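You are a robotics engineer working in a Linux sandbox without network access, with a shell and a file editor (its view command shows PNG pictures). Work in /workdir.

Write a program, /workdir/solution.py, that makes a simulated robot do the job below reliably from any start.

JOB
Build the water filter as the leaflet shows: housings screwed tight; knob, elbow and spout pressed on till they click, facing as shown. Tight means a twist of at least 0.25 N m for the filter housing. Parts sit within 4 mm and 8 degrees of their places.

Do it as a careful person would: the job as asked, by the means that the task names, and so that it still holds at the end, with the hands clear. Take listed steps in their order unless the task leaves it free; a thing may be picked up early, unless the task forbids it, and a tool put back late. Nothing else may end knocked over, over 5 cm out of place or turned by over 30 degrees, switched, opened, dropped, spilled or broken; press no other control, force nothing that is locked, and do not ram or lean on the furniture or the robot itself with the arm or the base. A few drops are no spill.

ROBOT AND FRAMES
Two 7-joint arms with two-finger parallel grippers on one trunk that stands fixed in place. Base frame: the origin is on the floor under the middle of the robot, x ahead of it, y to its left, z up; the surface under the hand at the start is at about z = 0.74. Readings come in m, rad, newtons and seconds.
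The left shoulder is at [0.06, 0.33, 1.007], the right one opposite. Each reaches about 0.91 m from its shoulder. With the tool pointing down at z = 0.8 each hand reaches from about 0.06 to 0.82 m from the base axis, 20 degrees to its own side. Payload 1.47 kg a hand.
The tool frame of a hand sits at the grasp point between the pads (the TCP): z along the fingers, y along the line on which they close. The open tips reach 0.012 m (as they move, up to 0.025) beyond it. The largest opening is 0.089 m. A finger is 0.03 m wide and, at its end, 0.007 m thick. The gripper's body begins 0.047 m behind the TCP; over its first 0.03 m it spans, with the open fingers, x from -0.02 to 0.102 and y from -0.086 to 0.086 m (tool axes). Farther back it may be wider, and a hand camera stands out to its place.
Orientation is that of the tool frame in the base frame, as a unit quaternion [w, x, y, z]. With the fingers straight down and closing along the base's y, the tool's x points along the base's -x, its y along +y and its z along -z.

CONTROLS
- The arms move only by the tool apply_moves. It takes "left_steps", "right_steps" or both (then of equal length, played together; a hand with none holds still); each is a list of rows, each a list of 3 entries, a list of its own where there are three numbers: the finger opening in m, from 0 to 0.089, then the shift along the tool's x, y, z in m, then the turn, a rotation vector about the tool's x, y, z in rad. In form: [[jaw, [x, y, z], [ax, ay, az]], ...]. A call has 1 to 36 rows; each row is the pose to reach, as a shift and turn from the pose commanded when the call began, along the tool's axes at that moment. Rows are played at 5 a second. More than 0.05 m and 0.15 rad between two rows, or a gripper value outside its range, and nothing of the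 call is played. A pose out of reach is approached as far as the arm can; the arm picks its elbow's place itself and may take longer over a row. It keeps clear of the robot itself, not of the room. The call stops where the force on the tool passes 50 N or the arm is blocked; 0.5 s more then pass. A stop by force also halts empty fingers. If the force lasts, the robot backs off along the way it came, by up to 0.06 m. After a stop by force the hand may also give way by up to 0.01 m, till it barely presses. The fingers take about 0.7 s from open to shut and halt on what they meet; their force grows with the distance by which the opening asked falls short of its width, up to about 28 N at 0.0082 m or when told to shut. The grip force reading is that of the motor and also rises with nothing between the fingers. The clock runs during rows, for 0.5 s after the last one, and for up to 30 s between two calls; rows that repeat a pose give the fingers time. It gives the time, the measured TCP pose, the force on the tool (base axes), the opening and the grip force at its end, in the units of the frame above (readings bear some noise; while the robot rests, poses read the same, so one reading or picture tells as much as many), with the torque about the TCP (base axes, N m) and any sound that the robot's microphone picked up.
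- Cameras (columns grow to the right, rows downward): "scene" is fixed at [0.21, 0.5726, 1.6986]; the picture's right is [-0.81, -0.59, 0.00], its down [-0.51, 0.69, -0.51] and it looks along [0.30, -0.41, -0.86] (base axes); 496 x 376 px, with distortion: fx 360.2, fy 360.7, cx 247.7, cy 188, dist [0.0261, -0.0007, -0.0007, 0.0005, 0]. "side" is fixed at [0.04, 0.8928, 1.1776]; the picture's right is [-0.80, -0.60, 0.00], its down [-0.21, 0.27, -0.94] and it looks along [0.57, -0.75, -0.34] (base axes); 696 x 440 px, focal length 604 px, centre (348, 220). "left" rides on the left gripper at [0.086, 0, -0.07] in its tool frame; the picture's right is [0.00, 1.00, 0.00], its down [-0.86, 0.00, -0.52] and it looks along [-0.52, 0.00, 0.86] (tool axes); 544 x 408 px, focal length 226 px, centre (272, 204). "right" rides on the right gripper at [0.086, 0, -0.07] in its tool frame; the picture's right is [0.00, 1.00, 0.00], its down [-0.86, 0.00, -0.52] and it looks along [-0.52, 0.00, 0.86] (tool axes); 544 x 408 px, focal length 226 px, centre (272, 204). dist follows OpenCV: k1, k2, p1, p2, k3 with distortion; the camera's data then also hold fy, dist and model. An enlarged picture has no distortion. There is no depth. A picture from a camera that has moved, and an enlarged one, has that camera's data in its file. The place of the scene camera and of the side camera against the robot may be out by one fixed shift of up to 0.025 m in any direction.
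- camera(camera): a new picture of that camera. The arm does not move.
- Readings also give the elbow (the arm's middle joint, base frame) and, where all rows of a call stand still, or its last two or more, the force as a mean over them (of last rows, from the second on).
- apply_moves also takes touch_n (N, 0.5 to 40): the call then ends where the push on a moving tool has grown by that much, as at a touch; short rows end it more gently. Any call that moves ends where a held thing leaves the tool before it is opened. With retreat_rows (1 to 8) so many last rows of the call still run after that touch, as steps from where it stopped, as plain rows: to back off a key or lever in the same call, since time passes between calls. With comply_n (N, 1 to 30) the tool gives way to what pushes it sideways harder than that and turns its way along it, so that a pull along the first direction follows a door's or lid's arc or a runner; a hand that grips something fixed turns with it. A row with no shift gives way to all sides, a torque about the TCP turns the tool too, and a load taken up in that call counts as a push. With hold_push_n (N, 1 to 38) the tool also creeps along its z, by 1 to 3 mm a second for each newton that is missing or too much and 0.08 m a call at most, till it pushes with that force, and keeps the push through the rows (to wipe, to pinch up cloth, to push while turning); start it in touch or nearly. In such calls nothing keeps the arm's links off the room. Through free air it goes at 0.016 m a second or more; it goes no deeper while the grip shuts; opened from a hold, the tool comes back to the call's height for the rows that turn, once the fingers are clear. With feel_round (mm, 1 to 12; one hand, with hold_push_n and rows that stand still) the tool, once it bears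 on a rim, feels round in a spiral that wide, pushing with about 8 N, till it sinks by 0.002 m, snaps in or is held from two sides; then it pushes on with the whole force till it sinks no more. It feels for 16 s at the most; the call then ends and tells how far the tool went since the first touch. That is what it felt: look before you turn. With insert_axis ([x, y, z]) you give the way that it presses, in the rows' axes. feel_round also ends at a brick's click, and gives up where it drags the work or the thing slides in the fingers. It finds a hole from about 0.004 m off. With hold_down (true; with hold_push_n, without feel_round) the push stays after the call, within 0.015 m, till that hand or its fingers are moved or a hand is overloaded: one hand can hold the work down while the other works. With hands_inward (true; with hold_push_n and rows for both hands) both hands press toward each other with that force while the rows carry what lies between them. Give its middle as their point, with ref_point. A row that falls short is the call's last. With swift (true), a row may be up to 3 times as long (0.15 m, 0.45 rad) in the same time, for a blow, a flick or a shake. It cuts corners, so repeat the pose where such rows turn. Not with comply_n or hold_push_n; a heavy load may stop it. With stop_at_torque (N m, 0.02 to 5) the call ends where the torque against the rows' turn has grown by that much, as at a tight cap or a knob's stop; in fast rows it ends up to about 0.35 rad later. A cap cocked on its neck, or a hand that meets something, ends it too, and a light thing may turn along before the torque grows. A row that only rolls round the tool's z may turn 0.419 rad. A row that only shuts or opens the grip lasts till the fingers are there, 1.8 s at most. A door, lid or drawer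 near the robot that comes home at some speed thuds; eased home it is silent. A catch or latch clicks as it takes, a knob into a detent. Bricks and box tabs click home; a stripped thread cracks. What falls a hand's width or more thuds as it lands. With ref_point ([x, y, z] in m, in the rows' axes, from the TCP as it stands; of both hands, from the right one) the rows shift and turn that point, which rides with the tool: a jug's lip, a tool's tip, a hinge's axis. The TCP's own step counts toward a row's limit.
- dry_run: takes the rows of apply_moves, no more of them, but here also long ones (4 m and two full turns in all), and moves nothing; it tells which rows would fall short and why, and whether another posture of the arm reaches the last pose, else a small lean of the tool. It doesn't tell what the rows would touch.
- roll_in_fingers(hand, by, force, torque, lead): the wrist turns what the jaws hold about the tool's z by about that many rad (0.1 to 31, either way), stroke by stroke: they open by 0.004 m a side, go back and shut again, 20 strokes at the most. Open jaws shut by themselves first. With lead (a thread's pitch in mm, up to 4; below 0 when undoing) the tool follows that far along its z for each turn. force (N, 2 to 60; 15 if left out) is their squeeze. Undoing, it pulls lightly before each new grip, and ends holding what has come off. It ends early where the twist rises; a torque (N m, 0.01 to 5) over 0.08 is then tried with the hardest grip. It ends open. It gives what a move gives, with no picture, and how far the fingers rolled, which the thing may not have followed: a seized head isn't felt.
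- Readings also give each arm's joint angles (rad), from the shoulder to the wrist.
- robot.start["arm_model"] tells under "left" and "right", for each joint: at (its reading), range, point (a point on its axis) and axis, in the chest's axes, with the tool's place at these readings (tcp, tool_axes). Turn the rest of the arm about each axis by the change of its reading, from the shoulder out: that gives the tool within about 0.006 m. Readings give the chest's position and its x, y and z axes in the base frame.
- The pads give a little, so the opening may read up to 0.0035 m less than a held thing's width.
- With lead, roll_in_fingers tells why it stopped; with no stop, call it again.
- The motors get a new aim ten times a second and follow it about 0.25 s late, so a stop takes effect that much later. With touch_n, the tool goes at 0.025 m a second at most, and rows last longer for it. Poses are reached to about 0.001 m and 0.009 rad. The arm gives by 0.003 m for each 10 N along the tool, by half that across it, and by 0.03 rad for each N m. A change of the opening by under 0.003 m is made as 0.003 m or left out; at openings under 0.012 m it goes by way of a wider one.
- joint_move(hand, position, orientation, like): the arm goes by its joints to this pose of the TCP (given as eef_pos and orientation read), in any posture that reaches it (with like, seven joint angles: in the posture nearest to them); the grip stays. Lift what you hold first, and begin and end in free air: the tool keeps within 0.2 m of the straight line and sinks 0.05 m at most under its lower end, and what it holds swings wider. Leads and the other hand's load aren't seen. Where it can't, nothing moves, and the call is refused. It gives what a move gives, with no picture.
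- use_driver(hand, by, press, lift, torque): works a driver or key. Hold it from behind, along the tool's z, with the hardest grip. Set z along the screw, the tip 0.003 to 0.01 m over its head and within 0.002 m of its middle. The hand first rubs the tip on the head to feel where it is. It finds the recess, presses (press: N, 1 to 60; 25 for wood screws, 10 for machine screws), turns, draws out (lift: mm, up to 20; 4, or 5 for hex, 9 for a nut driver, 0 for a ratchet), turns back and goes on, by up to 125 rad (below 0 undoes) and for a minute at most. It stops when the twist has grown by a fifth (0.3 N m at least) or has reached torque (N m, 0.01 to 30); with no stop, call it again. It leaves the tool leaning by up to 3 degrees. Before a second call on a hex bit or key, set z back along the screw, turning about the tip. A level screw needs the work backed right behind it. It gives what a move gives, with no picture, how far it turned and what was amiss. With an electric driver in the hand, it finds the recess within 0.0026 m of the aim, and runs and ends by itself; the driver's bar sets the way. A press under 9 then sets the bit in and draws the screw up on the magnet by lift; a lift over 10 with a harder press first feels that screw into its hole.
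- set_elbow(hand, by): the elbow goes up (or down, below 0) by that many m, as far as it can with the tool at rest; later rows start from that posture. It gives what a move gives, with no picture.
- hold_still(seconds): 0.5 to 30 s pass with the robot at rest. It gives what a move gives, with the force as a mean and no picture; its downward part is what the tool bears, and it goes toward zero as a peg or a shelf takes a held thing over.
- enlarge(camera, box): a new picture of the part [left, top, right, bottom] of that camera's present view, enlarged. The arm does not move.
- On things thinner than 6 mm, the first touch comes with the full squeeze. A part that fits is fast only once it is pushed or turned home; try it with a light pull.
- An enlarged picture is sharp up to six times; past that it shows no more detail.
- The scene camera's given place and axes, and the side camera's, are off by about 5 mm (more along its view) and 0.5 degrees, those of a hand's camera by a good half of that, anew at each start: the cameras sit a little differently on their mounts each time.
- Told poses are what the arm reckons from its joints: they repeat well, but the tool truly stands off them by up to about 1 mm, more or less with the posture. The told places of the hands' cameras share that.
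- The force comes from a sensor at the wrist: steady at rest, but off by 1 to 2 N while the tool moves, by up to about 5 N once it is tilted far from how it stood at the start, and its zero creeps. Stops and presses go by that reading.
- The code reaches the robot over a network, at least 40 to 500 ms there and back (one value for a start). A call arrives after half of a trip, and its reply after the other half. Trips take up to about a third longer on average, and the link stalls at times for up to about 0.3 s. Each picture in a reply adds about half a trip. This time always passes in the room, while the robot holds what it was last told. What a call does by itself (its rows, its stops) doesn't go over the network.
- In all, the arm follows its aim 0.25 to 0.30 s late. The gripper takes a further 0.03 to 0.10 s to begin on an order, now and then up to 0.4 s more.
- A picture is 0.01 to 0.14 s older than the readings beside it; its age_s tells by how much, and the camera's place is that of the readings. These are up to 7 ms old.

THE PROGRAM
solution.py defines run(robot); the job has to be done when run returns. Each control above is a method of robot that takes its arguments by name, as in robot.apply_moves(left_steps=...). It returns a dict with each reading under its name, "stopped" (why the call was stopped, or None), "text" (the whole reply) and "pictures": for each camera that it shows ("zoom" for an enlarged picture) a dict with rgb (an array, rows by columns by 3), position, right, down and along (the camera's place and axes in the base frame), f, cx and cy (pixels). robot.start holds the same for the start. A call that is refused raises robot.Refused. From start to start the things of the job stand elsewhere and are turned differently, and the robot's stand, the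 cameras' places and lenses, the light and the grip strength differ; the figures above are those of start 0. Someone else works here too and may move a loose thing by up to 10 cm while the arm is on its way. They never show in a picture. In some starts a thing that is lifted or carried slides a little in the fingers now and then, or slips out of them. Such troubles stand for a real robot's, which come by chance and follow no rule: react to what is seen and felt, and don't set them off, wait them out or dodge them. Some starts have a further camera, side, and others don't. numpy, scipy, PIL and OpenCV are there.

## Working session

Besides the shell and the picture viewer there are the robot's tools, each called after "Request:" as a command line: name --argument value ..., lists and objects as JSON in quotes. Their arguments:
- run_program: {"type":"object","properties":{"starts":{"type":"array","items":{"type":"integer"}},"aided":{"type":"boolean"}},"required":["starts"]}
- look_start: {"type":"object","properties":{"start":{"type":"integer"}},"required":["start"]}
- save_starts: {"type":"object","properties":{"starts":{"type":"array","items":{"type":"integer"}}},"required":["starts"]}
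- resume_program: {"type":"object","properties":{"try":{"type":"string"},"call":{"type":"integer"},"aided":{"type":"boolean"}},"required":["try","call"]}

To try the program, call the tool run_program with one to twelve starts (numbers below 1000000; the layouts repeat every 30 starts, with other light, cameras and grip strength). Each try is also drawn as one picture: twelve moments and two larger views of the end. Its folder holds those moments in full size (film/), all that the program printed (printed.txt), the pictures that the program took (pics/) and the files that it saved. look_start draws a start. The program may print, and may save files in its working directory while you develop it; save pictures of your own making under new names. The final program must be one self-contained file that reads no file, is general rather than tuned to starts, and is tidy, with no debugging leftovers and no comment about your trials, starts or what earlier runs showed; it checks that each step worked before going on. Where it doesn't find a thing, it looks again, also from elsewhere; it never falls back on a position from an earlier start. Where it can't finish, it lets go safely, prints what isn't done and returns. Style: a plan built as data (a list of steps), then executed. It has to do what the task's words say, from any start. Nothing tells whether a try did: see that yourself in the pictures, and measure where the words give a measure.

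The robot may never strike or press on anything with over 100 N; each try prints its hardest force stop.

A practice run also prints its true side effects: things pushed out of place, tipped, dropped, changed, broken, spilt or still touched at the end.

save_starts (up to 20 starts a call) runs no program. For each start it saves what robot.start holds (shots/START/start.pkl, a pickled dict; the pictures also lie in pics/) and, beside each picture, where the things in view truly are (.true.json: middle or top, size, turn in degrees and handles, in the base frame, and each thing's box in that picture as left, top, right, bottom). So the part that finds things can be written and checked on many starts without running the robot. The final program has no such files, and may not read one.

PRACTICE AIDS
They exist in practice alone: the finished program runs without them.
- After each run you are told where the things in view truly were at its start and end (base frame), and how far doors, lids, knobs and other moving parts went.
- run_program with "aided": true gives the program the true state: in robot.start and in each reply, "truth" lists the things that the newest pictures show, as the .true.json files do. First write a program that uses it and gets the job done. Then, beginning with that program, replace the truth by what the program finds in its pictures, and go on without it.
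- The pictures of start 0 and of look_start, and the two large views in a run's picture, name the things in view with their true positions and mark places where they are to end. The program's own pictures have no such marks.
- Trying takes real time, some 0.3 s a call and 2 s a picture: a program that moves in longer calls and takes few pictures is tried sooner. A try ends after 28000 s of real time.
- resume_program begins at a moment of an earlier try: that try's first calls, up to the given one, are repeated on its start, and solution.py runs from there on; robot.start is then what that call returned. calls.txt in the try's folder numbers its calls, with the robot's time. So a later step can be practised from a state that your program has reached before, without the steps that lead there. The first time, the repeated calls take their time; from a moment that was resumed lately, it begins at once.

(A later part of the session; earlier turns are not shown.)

```bash
cd /workdir; cat src/70_handling*
```

```text
# ---------------------------------------------------------------- looking, taking and putting

SURVEY = [(0.50, 0.03, -0.08), (0.62, 0.16, 0.05), (0.52, 0.32, -0.1), (0.68, 0.47, 0.02), (0.52, 0.52, -0.03)]
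SECOND_SURVEY = [(0.40, 0.10, 0.03), (0.74, 0.18, -0.05), (0.42, 0.42, 0.06), (0.76, 0.40, -0.12)]
NEAR_SURVEY = [(-0.04, 0.04, -0.08), (0.03, 0.0, 0.06), (0.0, -0.05, -0.02)]
HOVER, SPOUT_WEIGHT = 0.025, 0.75
SWIVELS = np.arange(-36, 37, 12) * DEG


def hover_over(thing, T):
    return drawn_back(T, np.clip(thing.cloud[:, 2].max() + 0.045 - T[2, 3], 0.07, 0.1))


def between_pads(kind, hold, opening):
    """Whether both pads touch a part that has this pose in the tool's frame."""
    tip = tip_reach(opening)
    for y in (-opening / 2, opening / 2):
        pad = np.array(list(product(np.linspace(-PAD_HALF, PAD_HALF, 13), [y], np.linspace(tip - 0.036, tip, 15))))
        if min(s.depth(carry(inverse(hold @ s.pose), pad)).min() for s in kind.solids) > 2.5 * MM:
            return False
    return True


class Worker:
    """The two hands and what they know of the table."""

    def __init__(self, robot):
        self.scene, self.lost = Scene(), []
        self.hands = [Hand(robot, "left"), Hand(robot, "right")]

    # -- getting about

    def hand_at(self, thing):
        return min(self.hands, key=lambda hand: distance(hand.pose, thing.pose))

    def make_way(self, hand):
        """Park the other hand, and this one too if its arm has twisted."""
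        for other in self.hands:
            if other is not hand or (hand.twisted(0.8) and not hand.held):
                self.park(other)

    def travel(self, hand, goal, jaw=None):
        """Go to a pose through free air."""
        self.make_way(hand)
        self.fly(hand, goal, jaw)

    def fly(self, hand, goal, jaw=None):
        poses = Room(self.scene, [hand.held]).path(hand, goal, max(jaw or 0, hand.opening))
        hand.jaw = jaw or hand.jaw
        stopped = hand.play(poses)
        self.check_hold(hand)
        if stopped:
            raise Trouble(f"the {hand.side} hand was stopped on its way")
        if hand.elbow[2] < hand.shoulder[2]:
            hand.lift_elbow()

    def park(self, hand):
        if distance(hand.pose, hand.home) > 0.01:
            self.fly(hand, hand.home)
        if hand.twisted(0.3) or distance(hand.pose, hand.home) > 0.01:
            hand.untwist()

    def miss(self, thing, why):
        """Note that a thing has to be looked for, and give up this try."""
        thing.built_in = False
        self.lost.append(thing)
        raise Trouble(f"the {thing.kind.name} {why}")

    def check_hold(self, hand):
        if hand.held and (hand.slipped or hand.opening < 2.5 * MM):
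            thing, hand.held = hand.held, None
            hand.set_jaw(max(hand.opening + 8 * MM, 20 * MM))
            self.miss(thing, "slipped out of the fingers")

    # -- looking

    def overview(self, hand, places, height=0.41):
        views = []
        for x, y, ahead in places:
            self.travel(hand, hand.viewpoint(np.array([x, y * hand.sign, TABLE]), height, 90 * DEG, ahead * X), WIDEST)
            views.append(hand.wide_view())
        return views

    def calibrate(self, hand, base):
        """Find how the hand's camera sits; gives the base's pose as this hand sees it."""
        middle, views = carry(base.pose, (-0.03, -0.02, DECK * MM)), []
        for turned, aside in ((50, -0.06 * X), (150, 0.05 * hand.sign * Y), (250, -0.06 * X + 0.1 * hand.sign * Y)):
            self.travel(hand, hand.viewpoint(middle, 0.26, turned * DEG, aside), 0.056)
            hand.play([hand.aim])
            views.append(hand.picture((108, 24, 436, 270)))
        self.travel(hand, hand.viewpoint(np.array([0.5, 0.35 * hand.sign, TABLE]), 0.3, 180 * DEG), 0.056)
        seen, support = calibrate(hand, base.pose, views, hand.picture((172, 215, 372, 365)))
        if support < CLEAR:
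            raise Trouble(f"the {hand.side} camera does not show the base clearly")
        return frame((*seen[:2, 3], TABLE), Z, seen[:3, 0])

    def survey(self):
        """Find everything on the table, and how the cameras sit on the hands."""
        self.scene, views = Scene(), []
        for hand in self.hands:
            views += self.overview(hand, SURVEY)
            hand.wood = wood_tone(views[-len(SURVEY):])
        base = Thing(BASE, np.eye(4))
        if self.scene.search([base], views, SEEN, rests=[shift(z=TABLE)], yaws=FACING):
            raise Trouble("the base was not found")
        left, right = self.hands
        base.pose = self.calibrate(right, base)
        left.correct_by(pose((base.pose - self.calibrate(left, base))[:3, 3]))
        for hand in self.hands:
            if self.scene.take_stock(views, GOOD):
                views += self.overview(hand, SECOND_SURVEY, 0.33)
        self.scene.take_stock(views, SURE)
        self.scene.note_clutter(views)

    def look_down_on(self, hand, thing, aside=(0, 0, 0)):
        top, room = np.array([*thing.middle[:2], thing.cloud[:, 2].max()]), Room(self.scene)
        for height, turned in product((0.19, 0.23, 0.28), (110, 180, 250)):
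            T = hand.viewpoint(top, height, turned * DEG, aside)
            if min(room.hand_gaps(T, hand.opening).values()) > NEAR and hand.strain(T) < 4:
                break
        self.travel(hand, T)
        hand.play([hand.aim])
        return hand.view_of(thing.cloud, 0.02)

    def look_all_round(self, thing, views):
        """Settle how a thing leans, with close pictures from three sides besides the views."""
        hand = min(self.hands, key=lambda hand: -hand.sign * thing.middle[1])
        sides = [self.look_down_on(hand, thing, 0.07 * aside) for aside in around(np.array([60, 180, 300]) * DEG)]
        self.scene.search_closely([thing], [view for view in views if view.may_show(thing.kind, thing.pose)][-3:]
                                  + sides, SEEN)

    def review(self, point, lost=()):
        """Look round a point, and farther till the lost things are found; notes whatever has moved."""
        x, y, _ = point
        hands = sorted(self.hands, key=lambda hand: -hand.sign * y)
        near = [(x + dx, abs(y) + dy, ahead) for dx, dy, ahead in NEAR_SURVEY]
        rounds = [(hands[0], near, 0.33, SURE), (hands[0], SURVEY, 0.41, SURE), (hands[1], SURVEY, 0.41, SURE),
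                  (hands[0], SECOND_SURVEY, 0.33, SURE), (hands[1], SECOND_SURVEY, 0.33, SEEN)]
        views = []
        for hand, places, height, least in rounds:
            views += self.overview(hand, places, height)
            wanted = list(dict.fromkeys([*lost, *self.scene.doubtful(views)]))
            unseen = self.scene.search_closely(wanted, views, least)
            for thing in wanted:
                if thing.leans and thing not in unseen:
                    self.look_all_round(thing, views)
            lost = [thing for thing in lost if thing in unseen]
            if not lost:
                return
        self.scene.things = [thing for thing in self.scene.things if thing not in lost]
        raise Trouble(f"the {lost[0].kind.name} was not found")

    def sight_base(self):
        """See by its outline whether the base has been pushed; if it has gone far, look for everything again."""
        base = self.scene.every(BASE)[0]
        hand = self.hand_at(base)
        self.travel(hand, hand.viewpoint(base.middle, 0.3, 200 * DEG), WIDEST)
        hand.play([hand.aim])
        T, support = locate(OUTLINE, base.pose, [hand.view_of(base.cloud, 0.02)], (8, 8, 0, 0, 0, 2.5),
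                            self.scene.screens([base]))
        if support < SURE:
            views = [view for hand in self.hands for view in self.overview(hand, SURVEY)]
            finds = self.scene.candidates(BASE, self.scene.colours_in(views), views, 5, self.scene.things,
                                          [shift(z=TABLE)], FACING)
            T, support = max((locate(OUTLINE, find.pose, views, (8, 8, 0, 0, 0, 2.5)) for find in finds),
                             key=lambda one: one[1], default=(T, 0))
            if support > SURE and distance(T, base.pose) > 7 * MM:
                self.scene.move_base(T)
                self.review(base.middle)
        elif np.abs(carry(T, BASE.cloud) - base.cloud).max() > 1.5 * MM:
            self.scene.move_base(T)

    def sight(self, thing, views, span):
        """Correct a resting thing's pose from close pictures; gives how well it was seen.

        The spout and the elbow, once they stand on their stems, may have swivelled far.
        """
        kind, screens = thing.kind, self.scene.screens([thing])
        on_stem = not kind.round and thing.pose[2, 2] > 0.99
        spin = 0 if kind.round and abs(thing.pose[2, 2]) > 0.99 else 8

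        def tried(swivel):
            T, support = locate(kind, thing.pose @ turn(Z, swivel), views, (span, span, 0, 0, 0, spin), screens)
            if kind is SPOUT and on_stem:
                T, support = fit_on_stem(T, views, screens)
            return T, support * np.sqrt(colour_fit(kind, T, views, screens))

        T, score = max(map(tried, SWIVELS if on_stem else [0]), key=lambda one: one[1])
        if score > SEEN:
            thing.pose = frame(T[:3, 3], Z, T[:3, 0]) if on_stem else T
        return score

    def sight_held(self, hand, view):
        """Correct the pose in which the hand holds its thing; gives whether it was seen.

        A ring may droop, and other things may have slid down between the pads, before or after
        they were turned over. As one picture hardly tells depth, these need a clearly better fit.
        """
        kind, T = hand.held.kind, view.tool @ hand.hold
        pads = view.tool @ shift(z=tip_reach(hand.opening) - (3 if kind is RING else 10) * MM)
        sway, spin = 3 if kind is RING else 1, 0.7 if kind.round else 3

        def drooped():
            rough = locate(kind, T, [view], (4, 0, 0, 16, 12, 0), pivot=pads)[0]
            return fit(kind, rough, [view], (3, sway, 0, 5, 5, 0), pivot=pads)

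        def slid(way, swing=10):
            track = frame(pads[:3, 3], way, np.cross(pads[:3, 1], way))
            rough = locate(kind, pose(0.01 * unit(way)) @ T, [view], (0, 0, 11, 0, swing, 0), pivot=track)[0]
            return fit(kind, rough, [view], (0, sway, 3, 0.7, 0.3 * swing, spin), pivot=track)

        once_down = -T[:3, :3] @ hand.held.haunts[0][2, :3]
        ways = [-Z] if once_down[2] < -0.9 else [-Z, once_down, once_down - Z]
        shifted = drooped() if kind is RING else max(map(slid, ways), key=lambda one: one[1])
        free = fit(kind, shifted[0], [view], (3, sway, 3, 0.7, 3, spin), pivot=pads)
        if kind is SPOUT:
            fits = [(slid(-Z, 0), 0), (free, 0.25)]
        else:
            still = fit(kind, T, [view], (3, sway, 0, 0.7, 3, spin), (3, 2, 1.2, 0.7), pivot=pads)
            fits = [(still, 0), (shifted, 0.08), (free, 0.14)]
        possible = [one for one in fits if between_pads(kind, inverse(view.tool) @ one[0][0], hand.opening)]
        (T, support), _ = max(possible or fits[:1], key=lambda one: one[0][1] - one[1])
        if support > CLEAR:
            hand.hold, hand.held.pose = inverse(view.tool) @ T, T
        return support > CLEAR

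    # -- taking and putting

    def rehearse(self, move):
        """Whether the arm can follow a move from where it stands; if not, the poses at fault are shunned."""
        hand, grip, goal = move.hand, move.thing.pose @ move.hold, move.target.pose @ move.hold
        stop = hand.first_miss([hover_over(move.thing, grip), grip, raised(grip, 0.07),
                                raised(goal, move.target.depth + HOVER), goal])
        if stop is not None:
            hand.shunned += [grip] if stop < 3 else [goal] if stop > 3 else [grip, goal]
        return stop is None

    def shun(self, grip):
        for hand in self.hands:
            hand.shunned.append(grip)

    def approach(self, move, rehearsed):
        """Hover over a thing and see just where it lies; gives whether the arm can follow the move."""
        hand, thing = move.hand, move.thing
        self.make_way(hand)
        if rehearsed and not self.rehearse(move):
            return False
        thing.haunts = [thing.pose, raised(move.target.pose, -move.target.short)]
        views = [self.look_down_on(hand, thing)] if thing.kind is SPOUT else []
        self.travel(hand, hover_over(thing, thing.pose @ move.hold), move.grip.opening)
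        hand.play([hand.aim])
        views.append(hand.view_of(thing.cloud, 0.02))
        score = self.sight(thing, views, 6)
        if (score < PLAIN or thing.strayed) and self.scene.reconsider(thing, views, score):
            raise Trouble(f"the {thing.kind.name} lies another way than it seemed")
        if score < SEEN:
            thing.mirages.append(thing.middle)
            self.miss(thing, "is not where it was")
        return not rehearsed or self.rehearse(move)

    def take(self, move):
        hand, thing = move.hand, move.thing
        grip = thing.pose @ move.hold
        hand.go(hover_over(thing, grip))
        if hand.go(drawn_back(grip, 4 * MM), 0.02, touch_n=6):
            self.shun(grip)
            self.miss(thing, "was in the fingers' way")
        hand.go_exactly(grip, touch_n=6)
        if thing.kind is RING and thing.pose[2, 3] < self.scene.floor(thing.middle) + 2 * MM:
            hand.go(raised(grip, -3 * MM), 0.001, touch_n=3)
        hand.free_force = hand.force
        hand.set_jaw(0)
        least, most = ((3 * MM, WIDEST) if move.grip.rough else (3 * MM, 12 * MM) if thing.kind is RING
                       else move.grip.width + np.array([-3.5, 2]) * MM)
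        if not least < hand.opening < most:
            hand.set_jaw(move.grip.opening)
            self.shun(grip)
            self.miss(thing, "did not come between the fingers")
        hand.hold = inverse(hand.pose) @ thing.pose
        hand.hold[1, 3] = inverse(move.hold)[1, 3]
        hand.held, hand.grip, hand.slipped, thing.haunts[0] = thing, move.grip, False, thing.pose
        self.lift(hand)

    def lift(self, hand):
        """Lift what has been gripped; if it sticks, or its stand comes up too, put it back."""
        thing, grip = hand.held, hand.aim
        stuck = hand.go(raised(grip, 0.035), 0.005, rest=3 * (thing.kind is SPOUT), touch_n=25 if thing.fast else 10)
        self.check_hold(hand)
        if stuck or (thing.kind is SPOUT and -hand.push()[2] > 2 * SPOUT_WEIGHT):
            hand.go(grip, 0.003, touch_n=4 + 10 * bool(stuck))
            self.let_go(hand)
            raise Trouble(f"the {thing.kind.name} does not come free")
        thing.fast, thing.screwed = False, 0.0

    def line_up(self, hand, target):
        """Hover over the target and look at it and at the held thing; gives the target's pose as seen."""
        thing, mate = hand.held, target.mate
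        self.travel(hand, raised(target.pose @ inverse(hand.hold), target.depth + HOVER))
        hand.play([hand.aim])
        self.check_hold(hand)
        points = np.vstack([thing.cloud, carry(target.pose, thing.kind.cloud)])
        view = hand.view_of(points[points[:, 2] < hand.pose[2, 3] + 0.02], 0.02)
        if not self.sight_held(hand, view):
            raise Trouble(f"the {thing.kind.name} has turned in the fingers")
        if mate is None or mate.kind is BASE:
            return target.pose
        screens = self.scene.screens([mate])
        if len(view.visible_edges(mate.pose, mate.kind, screens).points) < 25:
            return target.pose
        T, support = locate(mate.kind, mate.pose, [view], (3, 3, 0, 0, 0, 0), screens)
        if support < SEEN:
            self.miss(mate, "is not in its place")
        return pose(0.6 * (T - mate.pose)[:3, 3]) @ target.pose

    def lower(self, hand, T, depth):
        """Lower the held thing till it bears; gives whether it is in its place.

        If it bears on a rim, it gets a gentle push, and then the hand feels round for the way in.
        """
        def on_rim():
            self.check_hold(hand)
            return touched and depth and hand.pose[2, 3] - T[2, 3] > min(depth / 2, 5 * MM)

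        hand.go_exactly(raised(T, depth + HOVER))
        hand.clicked, hand.free_force = False, hand.force
        touched = (hand.go(raised(T, depth + 5 * MM), 0.005, rest=3, touch_n=4)
                   or hand.go(raised(T, -10 * MM), 0.0015, touch_n=3))
        if on_rim():
            hand.go(raised(T, -10 * MM), 0.001, touch_n=7)
        if on_rim():
            hand.play([hand.aim] * 2, hold_push_n=8, feel_round=4, insert_axis=(-hand.aim[2, :3]).tolist())
        for _ in range(4):
            if np.linalg.norm(hand.push()[:2]) > 3:
                hand.give_way()
        self.check_hold(hand)
        return touched and hand.pose[2, 3] - T[2, 3] < (max(depth - 3 * MM, 3 * MM) if depth else 12 * MM)

    def settle_in(self, hand, aimed, depth):
        """Lower the held thing to the pose that aimed() gives; gives whether it went in.

        Further tries go a little along the line of sight, where the camera errs most.
        """
        for along in (0, 3.5 * MM, -3.5 * MM):
            T = aimed() @ inverse(hand.hold)
            sight = unit(T[:3, :3] @ CAMERA_MOUNT[:3, 3] * (1, 1, 0))
            if self.lower(hand, pose(along * sight) @ T, depth):
                return True
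            hand.go(raised(hand.aim, depth + HOVER), 0.006)
        return False

    def put(self, hand, target):
        """Bring the held thing to rest at the target, still in the fingers."""
        if not self.settle_in(hand, lambda: self.line_up(hand, target), target.depth):
            raise Trouble(f"the {hand.held.kind.name} does not go in")

    def withdraw(self, hand, thing):
        """Take the hand away from a thing, slowly while the fingers are beside it."""
        clear = drawn_back(hand.aim, 0.035)
        hand.play(hand.between(hand.aim, clear, 0.005) + hand.between(clear, hover_over(thing, hand.aim), 0.015))

    def let_go(self, hand, lands=None):
        thing, hand.held = hand.held, None
        hand.set_jaw(hand.grip.loose)
        thing.pose = thing.pose if lands is None else lands
        self.withdraw(hand, thing)

    def set_down(self, hand, place):
        """Set the held thing down; it is let go only once it bears on something, and then has to be looked at."""
        thing = hand.held
        depth = 16 * MM if not thing.kind.round and place[2, 2] > 0.99 else 0
        if hand.twisted(1.2):
            self.park(hand)
        self.travel(hand, raised(place @ inverse(hand.hold), 2 * HOVER))
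        if not (depth and self.settle_in(hand, lambda: place, depth)
                or hand.go(raised(place @ inverse(hand.hold), -0.05), 0.002, touch_n=3)):
            raise Trouble(f"the {thing.kind.name} cannot be set down")
        self.check_hold(hand)
        self.let_go(hand)
        self.lost.append(thing)

    def lay_aside(self, move):
        """Take a thing out of an awkward place, lay it on the free table and see how it comes to rest."""
        hand, thing = move.hand, move.thing
        self.make_way(hand)
        if self.rehearse(move):
            thing.haunts = [thing.pose, move.target.pose]
            self.travel(hand, hover_over(thing, thing.pose @ move.hold), move.grip.opening)
            self.take(move)
            self.set_down(hand, move.target.pose)
            self.recover()

    def free_hands(self):
        for hand in sorted(self.hands, key=lambda hand: hand.pose[2, 3]):
            if hand.aim[2, 3] < 0.85 or (hand.held and hand.aim[2, 3] < 0.9):
                hand.go(raised(hand.aim, min(0.9 - hand.aim[2, 3], 0.08)), 0.02)
            if hand.held:
                self.set_down(hand, hand.held.haunts[0])

    def recover(self):
        """Get the hands free, and find what went astray in the last try."""
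        self.free_hands()
        lost, self.lost = self.lost, []
        if lost:
            self.review(lost[0].middle, lost)
```

```bash
cd /workdir; cat src/80_steps*
```

```text
# ---------------------------------------------------------------- making the parts fast

PRESS_LIMIT = 32
TIGHT, THREAD_LEAD = 0.35, 4


def on_neck(thing, seat):
    """Whether a ring or a housing is on the neck of its seat, be it not yet down."""
    off = thing.middle - carry(seat, thing.kind.centre)
    return np.hypot(*off[:2]) < 8 * MM and off[2] < 15 * MM


def lay_in(worker, move, seat):
    worker.let_go(move.hand, seat)


def best_ring_pose(views, screens, seat):
    """Fit a ring that lies at the foot of its neck, or has caught on the rim with one side up."""
    def tried(T, spread):
        T, support = fit(RING, T, views, spread, (3, 2, 1.2, 0.7), screens)
        return T, support * np.sqrt(colour_fit(RING, T, views, screens))

    caught = [seat @ turn(Z, yaw) @ shift(aside * MM, 0, height * MM) @ turn(Y, tilt * DEG) @ pose(-RING.centre)
              for yaw in EVERY_YAW for tilt, aside, height in ((14, 0, 10), (22, 2, 12.5))]
    return max([tried(seat, (1.5, 1.5, 0, 0, 0, 0))] + [tried(T, (1.5, 1.5, 1, 5, 5, 0)) for T in caught],
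               key=lambda one: one[1])


def ring_on_neck(worker, hand, ring, seat):
    """See how a ring lies on its neck; unless it is plainly down, it is also looked at from the side."""
    views, screens = [hand.view_of(carry(seat, RING.cloud), 0.015)], worker.scene.screens([ring])
    ring.pose, score = best_ring_pose(views, screens, seat)
    if score < 0.7 or not ring.sits_at(seat):
        views.append(worker.look_down_on(hand, Thing(RING, seat), 0.1 * hand.sign * Y - 0.05 * X))
        ring.pose, score = best_ring_pose(views, screens, seat)
    if score < 0.55:
        worker.miss(ring, "is not on its neck")


def stroke_down(worker, ring, seat, clear):
    """Stroke a caught ring's high side outward and down, with the fingertips clear (m) of the neck's axis."""
    outward, room = unit(-ring.pose[:3, 2] * (1, 1, 0)), Room(worker.scene, [ring])

    def tips_at(quarter, radius, height):
        place = seat[:3, 3] + (radius + (PAD_HALF, 7 * MM)[quarter % 2]) * outward + (height + tip_reach(0)) * Z
        return tool_pose(place, heading(outward) + quarter * np.pi / 2)

    hand, quarter = min(product(worker.hands, range(4)),
                        key=lambda way: way[0].strain(tips_at(way[1], clear, 0.02)) + 0.5 * (way[1] % 2)
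                        + room.crowding(tips_at(way[1], clear, 0.02), 0) + 2 * distance(way[0].pose, seat))
    hand.set_jaw(0)
    worker.travel(hand, tips_at(quarter, 0.012, 0.045))
    hand.go_exactly(tips_at(quarter, 0.012, 0.028))
    hand.go(tips_at(quarter, clear, 0.016), 0.002, touch_n=5)
    hand.go(tips_at(quarter, clear, hand.aim[2, 3] - tip_reach(0) - seat[2, 3]), 0.0015, rest=2)
    hand.go(tips_at(quarter, clear, 0.005), 0.002, touch_n=8)
    hand.go(tips_at(quarter, clear, 0.07), 0.015)
    return hand


def settle_ring(worker, hand, ring, seat):
    for clear in (24.5, 25.5, 24, 26):
        ring_on_neck(worker, hand, ring, seat)
        if ring.sits_at(seat):
            return
        hand = stroke_down(worker, ring, seat, clear * MM)
    raise Trouble("the sealing ring stays caught on the rim")


def press(hand, give):
    """Push straight down, harder and harder, till it clicks or the tool has sunk by give (m).

    The tool yields to sideways forces, which would cock the part.
    """
    top = hand.pose[2, 3]
    while not hand.clicked and hand.push()[2] < PRESS_LIMIT and top - hand.pose[2, 3] < give:
        if top - hand.aim[2, 3] > give + 0.015 or hand.give_way(1.2 * MM):
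            break
    hand.go(hand.pose, 0.005)
    return hand.clicked


def press_with_fingertips(worker, thing):
    """Press on a part's top; gives whether it clicked."""
    top = carry(thing.pose, (0, 0, thing.kind.height + tip_reach(0)))
    room = Room(worker.scene)
    hand, T = min(product(worker.hands, (tool_pose(top, yaw * DEG) for yaw in YAWS)),
                  key=lambda way: way[0].strain(way[1]) + room.crowding(raised(way[1], 0.004), 0))
    hand.set_jaw(0)
    worker.travel(hand, raised(T, HOVER))
    hand.go_exactly(raised(T, 0.008))
    hand.clicked, hand.free_force = False, hand.force
    hand.go(raised(T, -0.006), 0.0015, touch_n=3)
    press(hand, 0.005)
    worker.withdraw(hand, thing)
    return hand.clicked


def click_in(worker, move, seat):
    """Press a part home in the grip; one that slides in the fingers first is pressed on its top.

    The spout, which has no such top, stays in the fingers unless it clicks.
    """
    hand, thing = move.hand, move.thing
    if not press(hand, 0.008 if thing.kind is SPOUT else 0.006) and thing.kind is SPOUT:
        raise Trouble("the spout did not click")
    worker.let_go(hand, seat)
    if not hand.clicked:
        check_seat(worker, thing, seat)
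        if thing.kind is SPOUT or not press_with_fingertips(worker, thing):
            worker.miss(thing, "did not click")
    thing.fast = True


def screw_on(worker, move, seat):
    """Turn a housing down its thread till it is tight; one that binds early, or never, is turned back."""
    hand, thing, tight = move.hand, move.thing, False
    hand.held = None
    hand.set_jaw(move.grip.loose)
    hand.go_exactly(frame((move.target.pose @ move.hold)[:3, 3], -Z, hand.pose[:3, 0]), touch_n=6)
    for _ in range(5):
        if not tight and hand.opening > move.grip.width / 2:
            rolled, tight = hand.roll(11, TIGHT, THREAD_LEAD)
            thing.screwed += rolled
    if tight and thing.screwed > 10:
        thing.pose = seat
    elif tight or thing.screwed > 50:
        hand.roll(-min(thing.screwed, 20) - 1, 2 * TIGHT, -THREAD_LEAD)
        thing.screwed = 0.0
    hand.set_jaw(move.grip.loose)
    worker.withdraw(hand, thing)
    if thing.pose is not seat:
        worker.miss(thing, "did not take its thread")
    for inside in worker.scene.things:
        inside.fast |= distance(inside.pose, raised(seat, 0.03)) < 0.04 and inside.built_in or inside is thing


# ---------------------------------------------------------------- the plan

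Step = namedtuple("Step", "words kind mate seat short depth fix")


def on_deck(at, height=0.0):
    return shift(at[0] * MM, at[1] * MM, (DECK + height) * MM)


STAGES = list(zip(("left", "middle", "right"), NECKS, CARTRIDGES.values()))

# seat: where the part ends, on its mate. short: how far above the seat (mm) it first comes
# to rest in the fingers. depth: how far (mm) it has gone into or over its mate by then.
PLAN = [
    *(Step(f"ring round the {side} neck", RING, BASE, on_deck(at), 18.5, 0, lay_in)
      for side, at, _ in STAGES),
    *(Step(f"{cartridge.name} into the {side} neck", cartridge, BASE, on_deck(at), 0, 17, lay_in)
      for side, at, cartridge in STAGES),
    *(Step(f"plug into the {cartridge.name}", PLUG, cartridge, shift(z=66 * MM), 0, 8, lay_in)
      for _, _, cartridge in STAGES),
    *(Step(f"housing screwed onto the {side} neck", HOUSING, BASE, on_deck(at, 4), 11, 69, screw_on)
      for side, at, _ in STAGES),
    Step("knob pressed onto the valve", KNOB, BASE, on_deck(VALVE, 4.5), 1.3, 11, click_in),
    Step("elbow pressed into the inlet", ELBOW, BASE, on_deck(INLET, 2), 1.3, 16, click_in),
    Step("cup into its seat", CUP, BASE, on_deck(CUP_SEAT), 0, 5, lay_in),
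    Step("grate onto the cup", GRATE, CUP, shift(z=15 * MM), 0, 5, lay_in),
    Step("spout pressed into the outlet", SPOUT, BASE, on_deck(OUTLET, 17), 1.3, 16, click_in),
]
TRIES, PLANS = 7, 8


def fetch(worker, step, loose, target):
    """Bring one of the loose parts to the target; gives the last move, with the part still held.

    A part that leans on others, or has no route, is first laid aside. A housing that has begun
    to take its thread is left there, with the hand over it.
    """
    for plans_left in reversed(range(PLANS)):
        route = min((find_route(worker.hands, thing, target, worker.scene) for thing in loose), key=route_cost)
        awkward = [move.thing for move in route[:1] if move.thing.leans] if route else loose
        rescue = next(filter(None, (way_out(worker.hands, thing, worker.scene) for thing in awkward)), None)
        if rescue:
            worker.lay_aside(rescue)
            continue
        for move in route:
            if not worker.approach(move, rehearsed=plans_left > 0):
                break
            if move.thing.screwed and on_neck(move.thing, target.pose):
                return move
            worker.take(move)
            worker.put(move.hand, move.target)
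            if move is route[-1]:
                return move
            worker.let_go(move.hand, move.target.pose)
        if not route:
            break
    loose[0].mirages.append(loose[0].middle)
    worker.miss(loose[0], "lies where no hand can take it")


def check_seat(worker, thing, seat):
    """A click or a tight thread shows that a part is home; the others, and how parts face, are looked at."""
    hand = worker.hand_at(thing)
    if thing.kind is RING:
        settle_ring(worker, hand, thing, seat)
    elif not (thing.fast and thing.kind.round):
        views = [hand.view_of(thing.cloud, 0.02)] + ([worker.look_down_on(hand, thing)] if thing.kind is SPOUT else [])
        seen = worker.sight(thing, views, 5) > SEEN
        if thing.fast:
            thing.pose = pose(seat[:3, 3], thing.pose[:3, :3])
            if not thing.sits_at(seat):
                raise Trouble(f"the {thing.kind.name} faces the wrong way")
        elif not (seen and thing.sits_at(seat)):
            worker.miss(thing, "does not sit in its place")


def build_in(worker, step):
    """Fetch a part, fit it and check that it sits in its place; gives the part."""
    worker.recover()
    if step.mate is BASE:
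        worker.sight_base()
    scene = worker.scene
    mate = scene.every(step.mate)[0]
    seat = mate.pose @ step.seat
    if all(thing.built_in for thing in scene.every(step.kind)):
        worker.review(seat[:3, 3], [Thing(step.kind, seat)])
    loose = [thing for thing in scene.every(step.kind) if not thing.built_in]
    thing = min(loose, key=lambda thing: distance(thing.pose, seat))
    loose = [thing] if distance(thing.pose, seat) < 0.03 else loose
    if (step.kind is RING and on_neck(thing, seat)) or (thing.sits_at(seat) and (thing.fast or step.fix is lay_in)):
        worker.look_down_on(worker.hand_at(thing), thing)
    else:
        move = fetch(worker, step, loose, Target(raised(seat, step.short * MM), mate, step.short * MM,
                                                 step.depth * MM, step.fix is screw_on))
        thing, seat = move.thing, raised(move.target.pose, -step.short * MM)
        step.fix(worker, move, seat)
    check_seat(worker, thing, seat)
    thing.built_in = True
    return thing


def attempt(words, action, *arguments):
    """Do something that may fail; gives its result, or says why it failed and gives None."""
    try:
        return action(*arguments) or True
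    except Exception as trouble:
        print(f"{words}: {trouble}")
        return None


def run(robot):
    worker, parts = Worker(robot), {}
    tries = dict.fromkeys((step.words for step in PLAN), TRIES)

    def undone():
        return [step for step in PLAN if not (parts.get(step.words) and parts[step.words].built_in)]

    if any(attempt("survey", worker.survey) for _ in range(3)):
        while undone() and tries[undone()[0].words]:
            step = undone()[0]
            tries[step.words] -= 1
            parts[step.words] = attempt(step.words, build_in, worker, step)
            if not undone():
                attempt("last look", worker.review, parts[step.words].middle)
    attempt("letting go", worker.free_hands)
    for hand in worker.hands:
        attempt("hands clear", worker.park, hand)
    print(f"Not done from this step on: {undone()[0].words}." if undone() else "The water filter is built.")
```

```bash
cd /workdir; cat src/60_planning*
```

```text
# ---------------------------------------------------------------- choosing grips and paths

NEAR = 0.016
YAWS = np.arange(0, 360, 15)
SPINS = np.array([turn(Z, yaw * DEG) for yaw in YAWS])
LEANS = np.array([turn(Y, lean * DEG) for lean in range(-60, 61, 20)])
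Grip = namedtuple("Grip", "hold pitch width opening loose yaws cost rough", defaults=[False])
Move = namedtuple("Move", "cost hand thing grip hold target")
Target = namedtuple("Target", "pose mate short depth upright_tool spins", defaults=(None, 0.0, 0.0, False, None))


@lru_cache(None)
def hand_points(millimetres):
    """Points over the hand at a jaw opening, and the room that each should be given."""
    fingers = [carry(s.pose, s.surface(4 * MM if k % 4 < 2 else 7 * MM))
               for k, s in enumerate(finger_solids(millimetres * MM))]
    points = np.vstack(fingers + [carry(s.pose, s.surface(11 * MM)) for s in HAND_BODY])
    return points, np.interp(points[:, 2], (-0.15, -0.05, 0), (12 * MM, 4 * MM, 0))


class Room:
    """The scene as obstacles."""

    def __init__(self, scene, but=()):
        self.obstacles = [(thing, thing.cloud.min(0) - NEAR - 0.01, thing.cloud.max(0) + NEAR + 0.01,
                           [(inverse(T @ s.pose), s) for T, s in thing.placed_solids()])
                          for thing in scene.things if thing not in but]

    def gaps(self, points, margins):
        """The least distance from the points to the table (under None) and to each thing near them."""
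        gaps, low, high = {None: (points[:, 2] - margins).min() - TABLE}, points.min(0), points.max(0)
        for thing, first, last, solids in self.obstacles:
            if (first < high).all() and (last > low).all():
                near = ((points > first) & (points < last)).all(1)
                if near.any():
                    gaps[thing] = min((s.depth(carry(back, points[near])) - margins[near]).min() for back, s in solids)
        return gaps

    def hand_gaps(self, T, opening, load=None):
        points, margins = hand_points(round(opening / MM))
        if load is not None:
            points, margins = np.vstack([points, load]), np.concatenate([margins, np.zeros(len(load))])
        return self.gaps(carry(T, points), margins)

    def crowding(self, T, opening, meant=(), shut=None):
        """A cost for bringing the hand down to T; infinite if it would touch something.

        The first of the things meant is the one that the fingers shut on there, and lift straight up.
        """
        gaps, stages = {}, [(drawn_back(T, height), opening, ()) for height in (0, 0.012, 0.03, 0.055)]
        stages += [(raised(T, height), opening, meant[:1]) for height in (0.02, 0.045) if T[2, 2] > -0.99]
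        for P, jaw, gripped in stages + [(T, shut, meant[:1])] * bool(shut):
            for thing, gap in self.hand_gaps(P, jaw).items():
                if thing not in gripped:
                    gaps[thing] = min(gap, gaps.get(thing, 1))
                    if gap < 0.5 * MM and (thing is None or thing.kind.sure):
                        return np.inf
        return sum(2 * ramp(gap, 3 * MM, 0) ** 2 if thing is None or thing in meant or thing.kind is RACK
                   else 4 * ramp(gap, 6 * MM, 0) ** 2 if thing.kind in (BASE, STAND)
                   else 5 * ramp(gap, NEAR, 0) ** 3 for thing, gap in gaps.items())

    def path(self, hand, goal, opening):
        """Poses that take the hand and what it holds to the goal, as low as is clear."""
        load = carry(hand.hold, hand.held.kind.cloud) if hand.held else None
        ends = [self.hand_gaps(T, opening, load) for T in (hand.aim, goal)]
        routes = [[goal]]
        for rise, back in product((0, 0.03, 0.06, 0.1, 0.15, 0.2, 0.26), (0, 0.07)):
            top = max(hand.aim[2, 3], goal[2, 3]) + rise
            routes.append([pose(-back * unit((T[:3, 3] - hand.shoulder) * (1, 1, 0))) @ raised(T, top - T[2, 3])
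                           for T in (hand.aim, goal)] + [goal])
        best = (-np.inf, None)
        for route in routes:
            poses, here = [], hand.aim
            for corner in route:
                if distance(here, corner) > MM or corner is goal:
                    poses, here = poses + hand.between(here, corner, 0.04), corner
            worst = 0.0 if hand.stretch(np.array(poses)).max() < max(0.99, hand.stretch(goal) + 0.005) else -0.004
            for A, B in zip([hand.aim] + poses, poses):
                for T in hand.between(A, B, 0.021, 0.1):
                    gaps = self.hand_gaps(T, opening, load)
                    worst = min([worst] + [gap - min(NEAR, *(end.get(thing, 1) - MM for end in ends))
                                           for thing, gap in gaps.items()])
                if worst < best[0]:
                    break
            if worst > best[0]:
                best = (worst, poses)
            if worst >= 0:
                break
        return best[1]


def grips(width, span, wanted, pitches, tips, aside=0, yaws=YAWS, slack=14, loosen=9, spin=0, corner=None):
    """Ways to grip across a part's upright axis, in mm and degrees.

    The pads are to cover a wanted length of the span of heights. tips lists the heights at which
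    the axis may pass the fingers' ends; a pitch of 90 grips the side, and one of 180 the foot.
    """
    result, axis = [], np.arange(span[0] + 0.5, span[1])[:, None] * Z * MM
    reach = tip_reach(width * MM)
    for pitch, tip in product(pitches, tips):
        slant = min(abs(pitch), 180 - abs(pitch))
        corners = (0,) if slant in (0, 90) else (0, 7, 13) if slant <= 30 else (0, -4, -8)
        for off, deep in product(corners if corner is None else [corner], (3, 6, 11) if slant == 90 else (0,)):
            height, side = (tip, np.sign(pitch)) if abs(pitch) <= 90 else (sum(span) - tip, -np.sign(pitch))
            hold = (turn(Z, spin * DEG) @ shift(0, aside * MM, height * MM) @ DOWNWARD @ turn(Y, pitch * DEG)
                    @ shift(side * off * MM, 0, deep * MM - reach))
            x, _, z = carry(inverse(hold), axis).T
            covered = np.sum((np.abs(x) < PAD_HALF) & (z < reach) & (z > reach - 36 * MM))
            if covered >= 0.45 * wanted:
                cost = 6 * max(1 - covered / wanted, 0) + 0.04 * abs(off) + (3 / deep if deep else 0)
                result += [Grip(hold, pitch, width * MM, min((width + room) * MM, WIDEST), (width + loosen) * MM,
                                yaws, cost + extra) for room, extra in ((slack, 0), (7, 1.5))]
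    return result


def end_grips(length, depths):
    """Ways to grip a lying part by its two ends, with the fingertips at these depths past its axis, in mm."""
    return [Grip(frame((0, 0, length / 2 * MM), X, way * Y) @ shift(off * MM, 0, deep * MM - tip_reach(length * MM)),
                 90, length * MM, (length + 12) * MM, (length + 9) * MM, YAWS, 3 + 3 / deep + 0.1 * abs(off))
            for way, off, deep in product((-1, 1), (-9, 0, 9), depths)]


SLIGHT, STEEP = (0, -10, 10, -20, 20, -30, 30), (-40, 40, -50, 50, -60, 60)
SIDEWAYS, FROM_FOOT = (-90, 90), (-120, 120, -130, 130, -140, 140, -150, 150)
GRIPS = {RING: [grip for side in (-1, 1) for width, pitches, tips, corner in (
                    (10.5, [0], (-1.2, 0.7), 0), (7.8, (-10, 10), [-1], 5), (6.2, (-20, 20), [-1.2], 9.5))
                for grip in grips(width, (0, 4), 4, pitches, tips, side * (28 - width / 2),
                                  slack=19.5 - width, loosen=15 - width, corner=corner)],
         PLUG: grips(30, (8, 18), 8, SLIGHT + STEEP + FROM_FOOT, (9.5, 11, 12.5))
         + grips(30, (8, 18), 8, FROM_FOOT, (11,), corner=14),
         HOUSING: grips(52, (13, 98), 28, SLIGHT + STEEP + FROM_FOOT, (66, 52))
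         + grips(52, (13, 98), 28, SIDEWAYS, (45, 65)),
         KNOB: grips(28, (0, 19), 13, SLIGHT + STEEP + FROM_FOOT, (3, 6, 9)) + grips(28, (0, 19), 13, SIDEWAYS, (9,))
         + end_grips(19, (7,)),
         CUP: grips(55, (0, 20), 11, SLIGHT, (7, 10, 13)),
         GRATE: grips(55, (5, 15), 8, SLIGHT, (6.5, 8, 10)),
         ELBOW: grips(19, (16, 40), 20, SLIGHT + STEEP[:2], (19, 22), yaws=(90, 270))
         + [grip for side, spin, (pitches, tips) in product((-1, 1), (-9.6, 0, 9.6),
                                                            ((SLIGHT + STEEP, (22, 25)), (SIDEWAYS, (28,))))
            for grip in grips(39.5, (27, 37), 9, pitches, tips, side * 10.3, (90 - side * 90,), spin=spin)]
         + [grip for spin in (-9.6, 0, 9.6)
            for grip in grips(19, (16, 25), 8, SIDEWAYS, (9,), yaws=(0, 180), spin=spin, slack=12)]
         + end_grips(42, (3, 6)),
         SPOUT: grips(9.4, (30, 97), 17, STEEP[2:], (45,), yaws=(90, 270), slack=16)
         + [grip._replace(cost=grip.cost + 3)
            for grip in grips(9.4, (30, 97), 17, SLIGHT[-2:] + STEEP, (45, 65), slack=16)],
         **dict.fromkeys(CARTRIDGES.values(), grips(35, (0, 74), 28, SLIGHT + STEEP + FROM_FOOT, (44, 30))
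                         + grips(35, (0, 74), 28, SIDEWAYS, (37,)) + end_grips(74, (4, 9)))}


def best_move(hands, thing, target, scene):
    """The cheapest hand and grip with which to take a thing to a target, or None.

    The target's spins tell what it costs to leave the thing turned about its own axis, for each of the YAWS.
    Room for the hand is checked only where the choice hangs on it.
    """
    choice = [grip for grip in GRIPS[thing.kind] if grip.pitch == 0 or not target.upright_tool]
    holds = SPINS @ np.array([grip.hold for grip in choice])[:, None]
    tools = np.stack([thing.pose @ holds, target.pose @ holds], axis=1)
    rooms = (Room(scene), Room(scene, [thing]))
    lean, slant = np.arccos(np.clip(-tools[..., 2, 2], -1, 1)), np.abs(tools[..., 2, 1])
    costs = np.where((lean > 72 * DEG) | (slant > 0.52), np.inf, (lean / (30 * DEG)) ** 2 + (slant / 0.25) ** 2)
    costs[:, 0] += [np.where(np.isin(YAWS, grip.yaws), grip.cost, np.inf) for grip in choice]
    strains, unchecked = np.stack([hand.strain(tools) for hand in hands], axis=1), np.full(costs.shape, 0.4)
    spins = np.where((YAWS == 0) | thing.kind.round, 0, np.inf) if target.spins is None else target.spins
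    spun = circulant(spins).T

    def cheapest(g):
        ends = strains[g] + costs[g] + unchecked[g]
        totals = ends[:, 0, :, None] + ends[:, 1, None, :] + spun
        return totals.min(), *np.unravel_index(totals.argmin(), totals.shape), g

    queue = sorted(map(cheapest, range(len(choice))))
    while np.isfinite(queue[0][0]):
        total, h, a, b, g = queue[0]
        if not unchecked[g, 0, a] and not unchecked[g, 1, b]:
            return Move(total - spun[a, b] + 2 * distance(thing.pose, target.pose), hands[h], thing, choice[g],
                        holds[g, a], target._replace(pose=target.pose @ SPINS[b] @ SPINS[a].T))
        end, k, opening = (0, a, choice[g].opening) if unchecked[g, 0, a] else (1, b, choice[g].loose)
        costs[g, end, k] += rooms[end].crowding(tools[g, end, k], opening, (thing, target.mate), choice[g].width)
        unchecked[g, end, k] = 0
        heapreplace(queue, cheapest(g))
    return None


def free_spots(scene, thing, count):
    """Clear places on the table, well apart, if possible where both hands reach."""
    spots = np.array(list(product(np.arange(0.31, 0.66, 0.015), np.arange(-0.45, 0.46, 0.015))))
    taken = np.vstack([other.cloud[:, :2] for other in scene.things if other is not thing])
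    room = KDTree(taken).query(spots)[0] - thing.kind.reach
    merit = np.minimum(room, 0.05) - 0.12 * np.abs(spots[:, 1]) - 0.1 * np.abs(spots[:, 0] - 0.42)
    merit[room < 0.01] -= 1
    for _ in range(count):
        spot = spots[merit.argmax()]
        merit[np.linalg.norm(spots - spot, axis=1) < 0.09] -= 2
        yield shift(*spot, TABLE)


def find_route(hands, thing, target, scene):
    """The cheapest list of moves that brings a thing to the target, or [] if there is none.

    On the way the thing may be laid down anew, and stood up: on the table, or loosely in its seat.
    """
    def leg(start, goal):
        actual, thing.pose = thing.pose, start
        move = best_move(hands, thing, goal, scene)
        thing.pose = actual
        return move

    def direct(start):
        return list(filter(None, [leg(start, target)]))

    def by_way_of(stops, onward, start):
        firsts = sorted(filter(None, (leg(start, stop) for stop in stops)), key=lambda move: move.cost)
        best = []
        for first in firsts:
            if route_cost([first]) + 4 < route_cost(best):
                rest = onward(first.target.pose)
                best = min(best, rest and [first] + rest, key=route_cost)
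        return best

    @lru_cache(None)
    def standing():
        if thing.kind.round:
            return [Target(spot) for spot in spots]
        return [target._replace(spins=np.array([route_cost(direct(target.pose @ spin)) for spin in SPINS]))]

    def standing_up(start):
        best = direct(start)
        return best if route_cost(best) < 11 else min(best, by_way_of(standing(), direct, start), key=route_cost)

    spots = list(free_spots(scene, thing, 4))
    lying = [Target(spot @ turn(Z, yaw * DEG - heading(rest[:3, 2])) @ rest)
             for spot in spots[:3] for rest in thing.kind.rests if abs(rest[2, 2]) < 0.3 for yaw in (130, 180, 230)]
    best = standing_up(thing.pose)
    return best if route_cost(best) < 24 else min(best, by_way_of(lying, standing_up, thing.pose), key=route_cost)


def route_cost(moves):
    return sum(move.cost + 4 for move in moves) if moves else np.inf


def waists(thing):
    """The round sections of a thing: frames that have z along their axes, each with its width between the pads."""
    for T, solid in thing.placed_solids():
        if isinstance(solid, Hoop):
            cord = frame((solid.radius - 5.25 * MM, 0, solid.high / 2), Y, X)
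            yield from ((T @ spin @ cord, 10.5 * MM) for spin in SPINS)
        else:
            heights = np.linspace(solid.low, solid.high, int((solid.high - solid.low) / 0.02) + 3)[1:-1]
            yield from ((T @ solid.pose @ shift(z=height), 2 * solid.radius) for height in heights)


def pinches(thing):
    """Rough grips across any section of a thing as it lies, from above or aslant."""
    for (W, width), spin in product(waists(thing), SPINS):
        across = (W @ spin)[:3, 1]
        if abs(across[2]) < 0.55:
            upright = inverse(thing.pose) @ frame(W[:3, 3], across * across[2] - Z, np.cross(Z, across))
            cost = (across[2] / 0.25) ** 2 + 30 * np.linalg.norm(W[:3, 3] - thing.middle)
            for lean, off, deep in product(LEANS, (0, -7, 7, -13, 13), (3, 7, 14)):
                hold = upright @ lean @ shift(off * MM, 0, deep * MM - tip_reach(width))
                yield from (Grip(hold, None, width, min(width + room * MM, WIDEST), width + 9 * MM, None,
                                 cost + 12 / deep + 0.15 * abs(off) + 30 / room, True) for room in (9, 22))


def way_out(hands, thing, scene):
    """A move that pinches a thing wherever the fingers fit and lays it on the free table, or None.

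    The tool leans there so that the thing comes as near as it can to a way of resting.
    """
    choice, room = list(pinches(thing)), Room(scene)
    holds = np.array([grip.hold for grip in choice])
    tools, leaned = thing.pose @ holds, DOWNWARD @ LEANS[:, None]
    ends = ((thing.kind.off_rest(leaned @ np.linalg.inv(holds)) / (25 * DEG)) ** 2 + 8 * (1 + leaned[..., 2, 2]))
    costs = np.stack([hand.strain(tools) for hand in hands]) + ends.min(0) + 8 * (1 + tools[:, 2, 2])
    costs += [grip.cost for grip in choice]
    best = (np.inf, None, None)
    for g in np.argsort(costs.min(0)):
        if costs[:, g].min() >= min(best[0], 45):
            break
        if room.hand_gaps(tools[g], choice[g].width + 3 * MM).get(thing, 0) > -MM:
            total = costs[:, g].min() + room.crowding(tools[g], choice[g].opening, (thing,), choice[g].width)
            best = min(best, (total, hands[costs[:, g].argmin()], g), key=lambda one: one[0])
    total, hand, g = best
    if hand is None:
        return None
    grip, lean, room = choice[g], leaned[ends[:, g].argmin(), 0], Room(scene, [thing])
    load = carry(lean @ inverse(grip.hold), thing.kind.cloud)
    lowest = min(load[:, 2].min(), carry(lean, hand_points(round(grip.loose / MM))[0])[:, 2].min() - 2 * MM)
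    T = min((spot @ spin @ shift(*-load[:, :2].mean(0), -lowest) @ lean
             for spot in free_spots(scene, thing, 4) for spin in SPINS),
            key=lambda T: hand.strain(T) + room.crowding(raised(T, 0.012), grip.loose) + 4 * distance(T, thing.pose))
    return Move(total, hand, thing, grip, grip.hold, Target(T @ inverse(grip.hold)))
```

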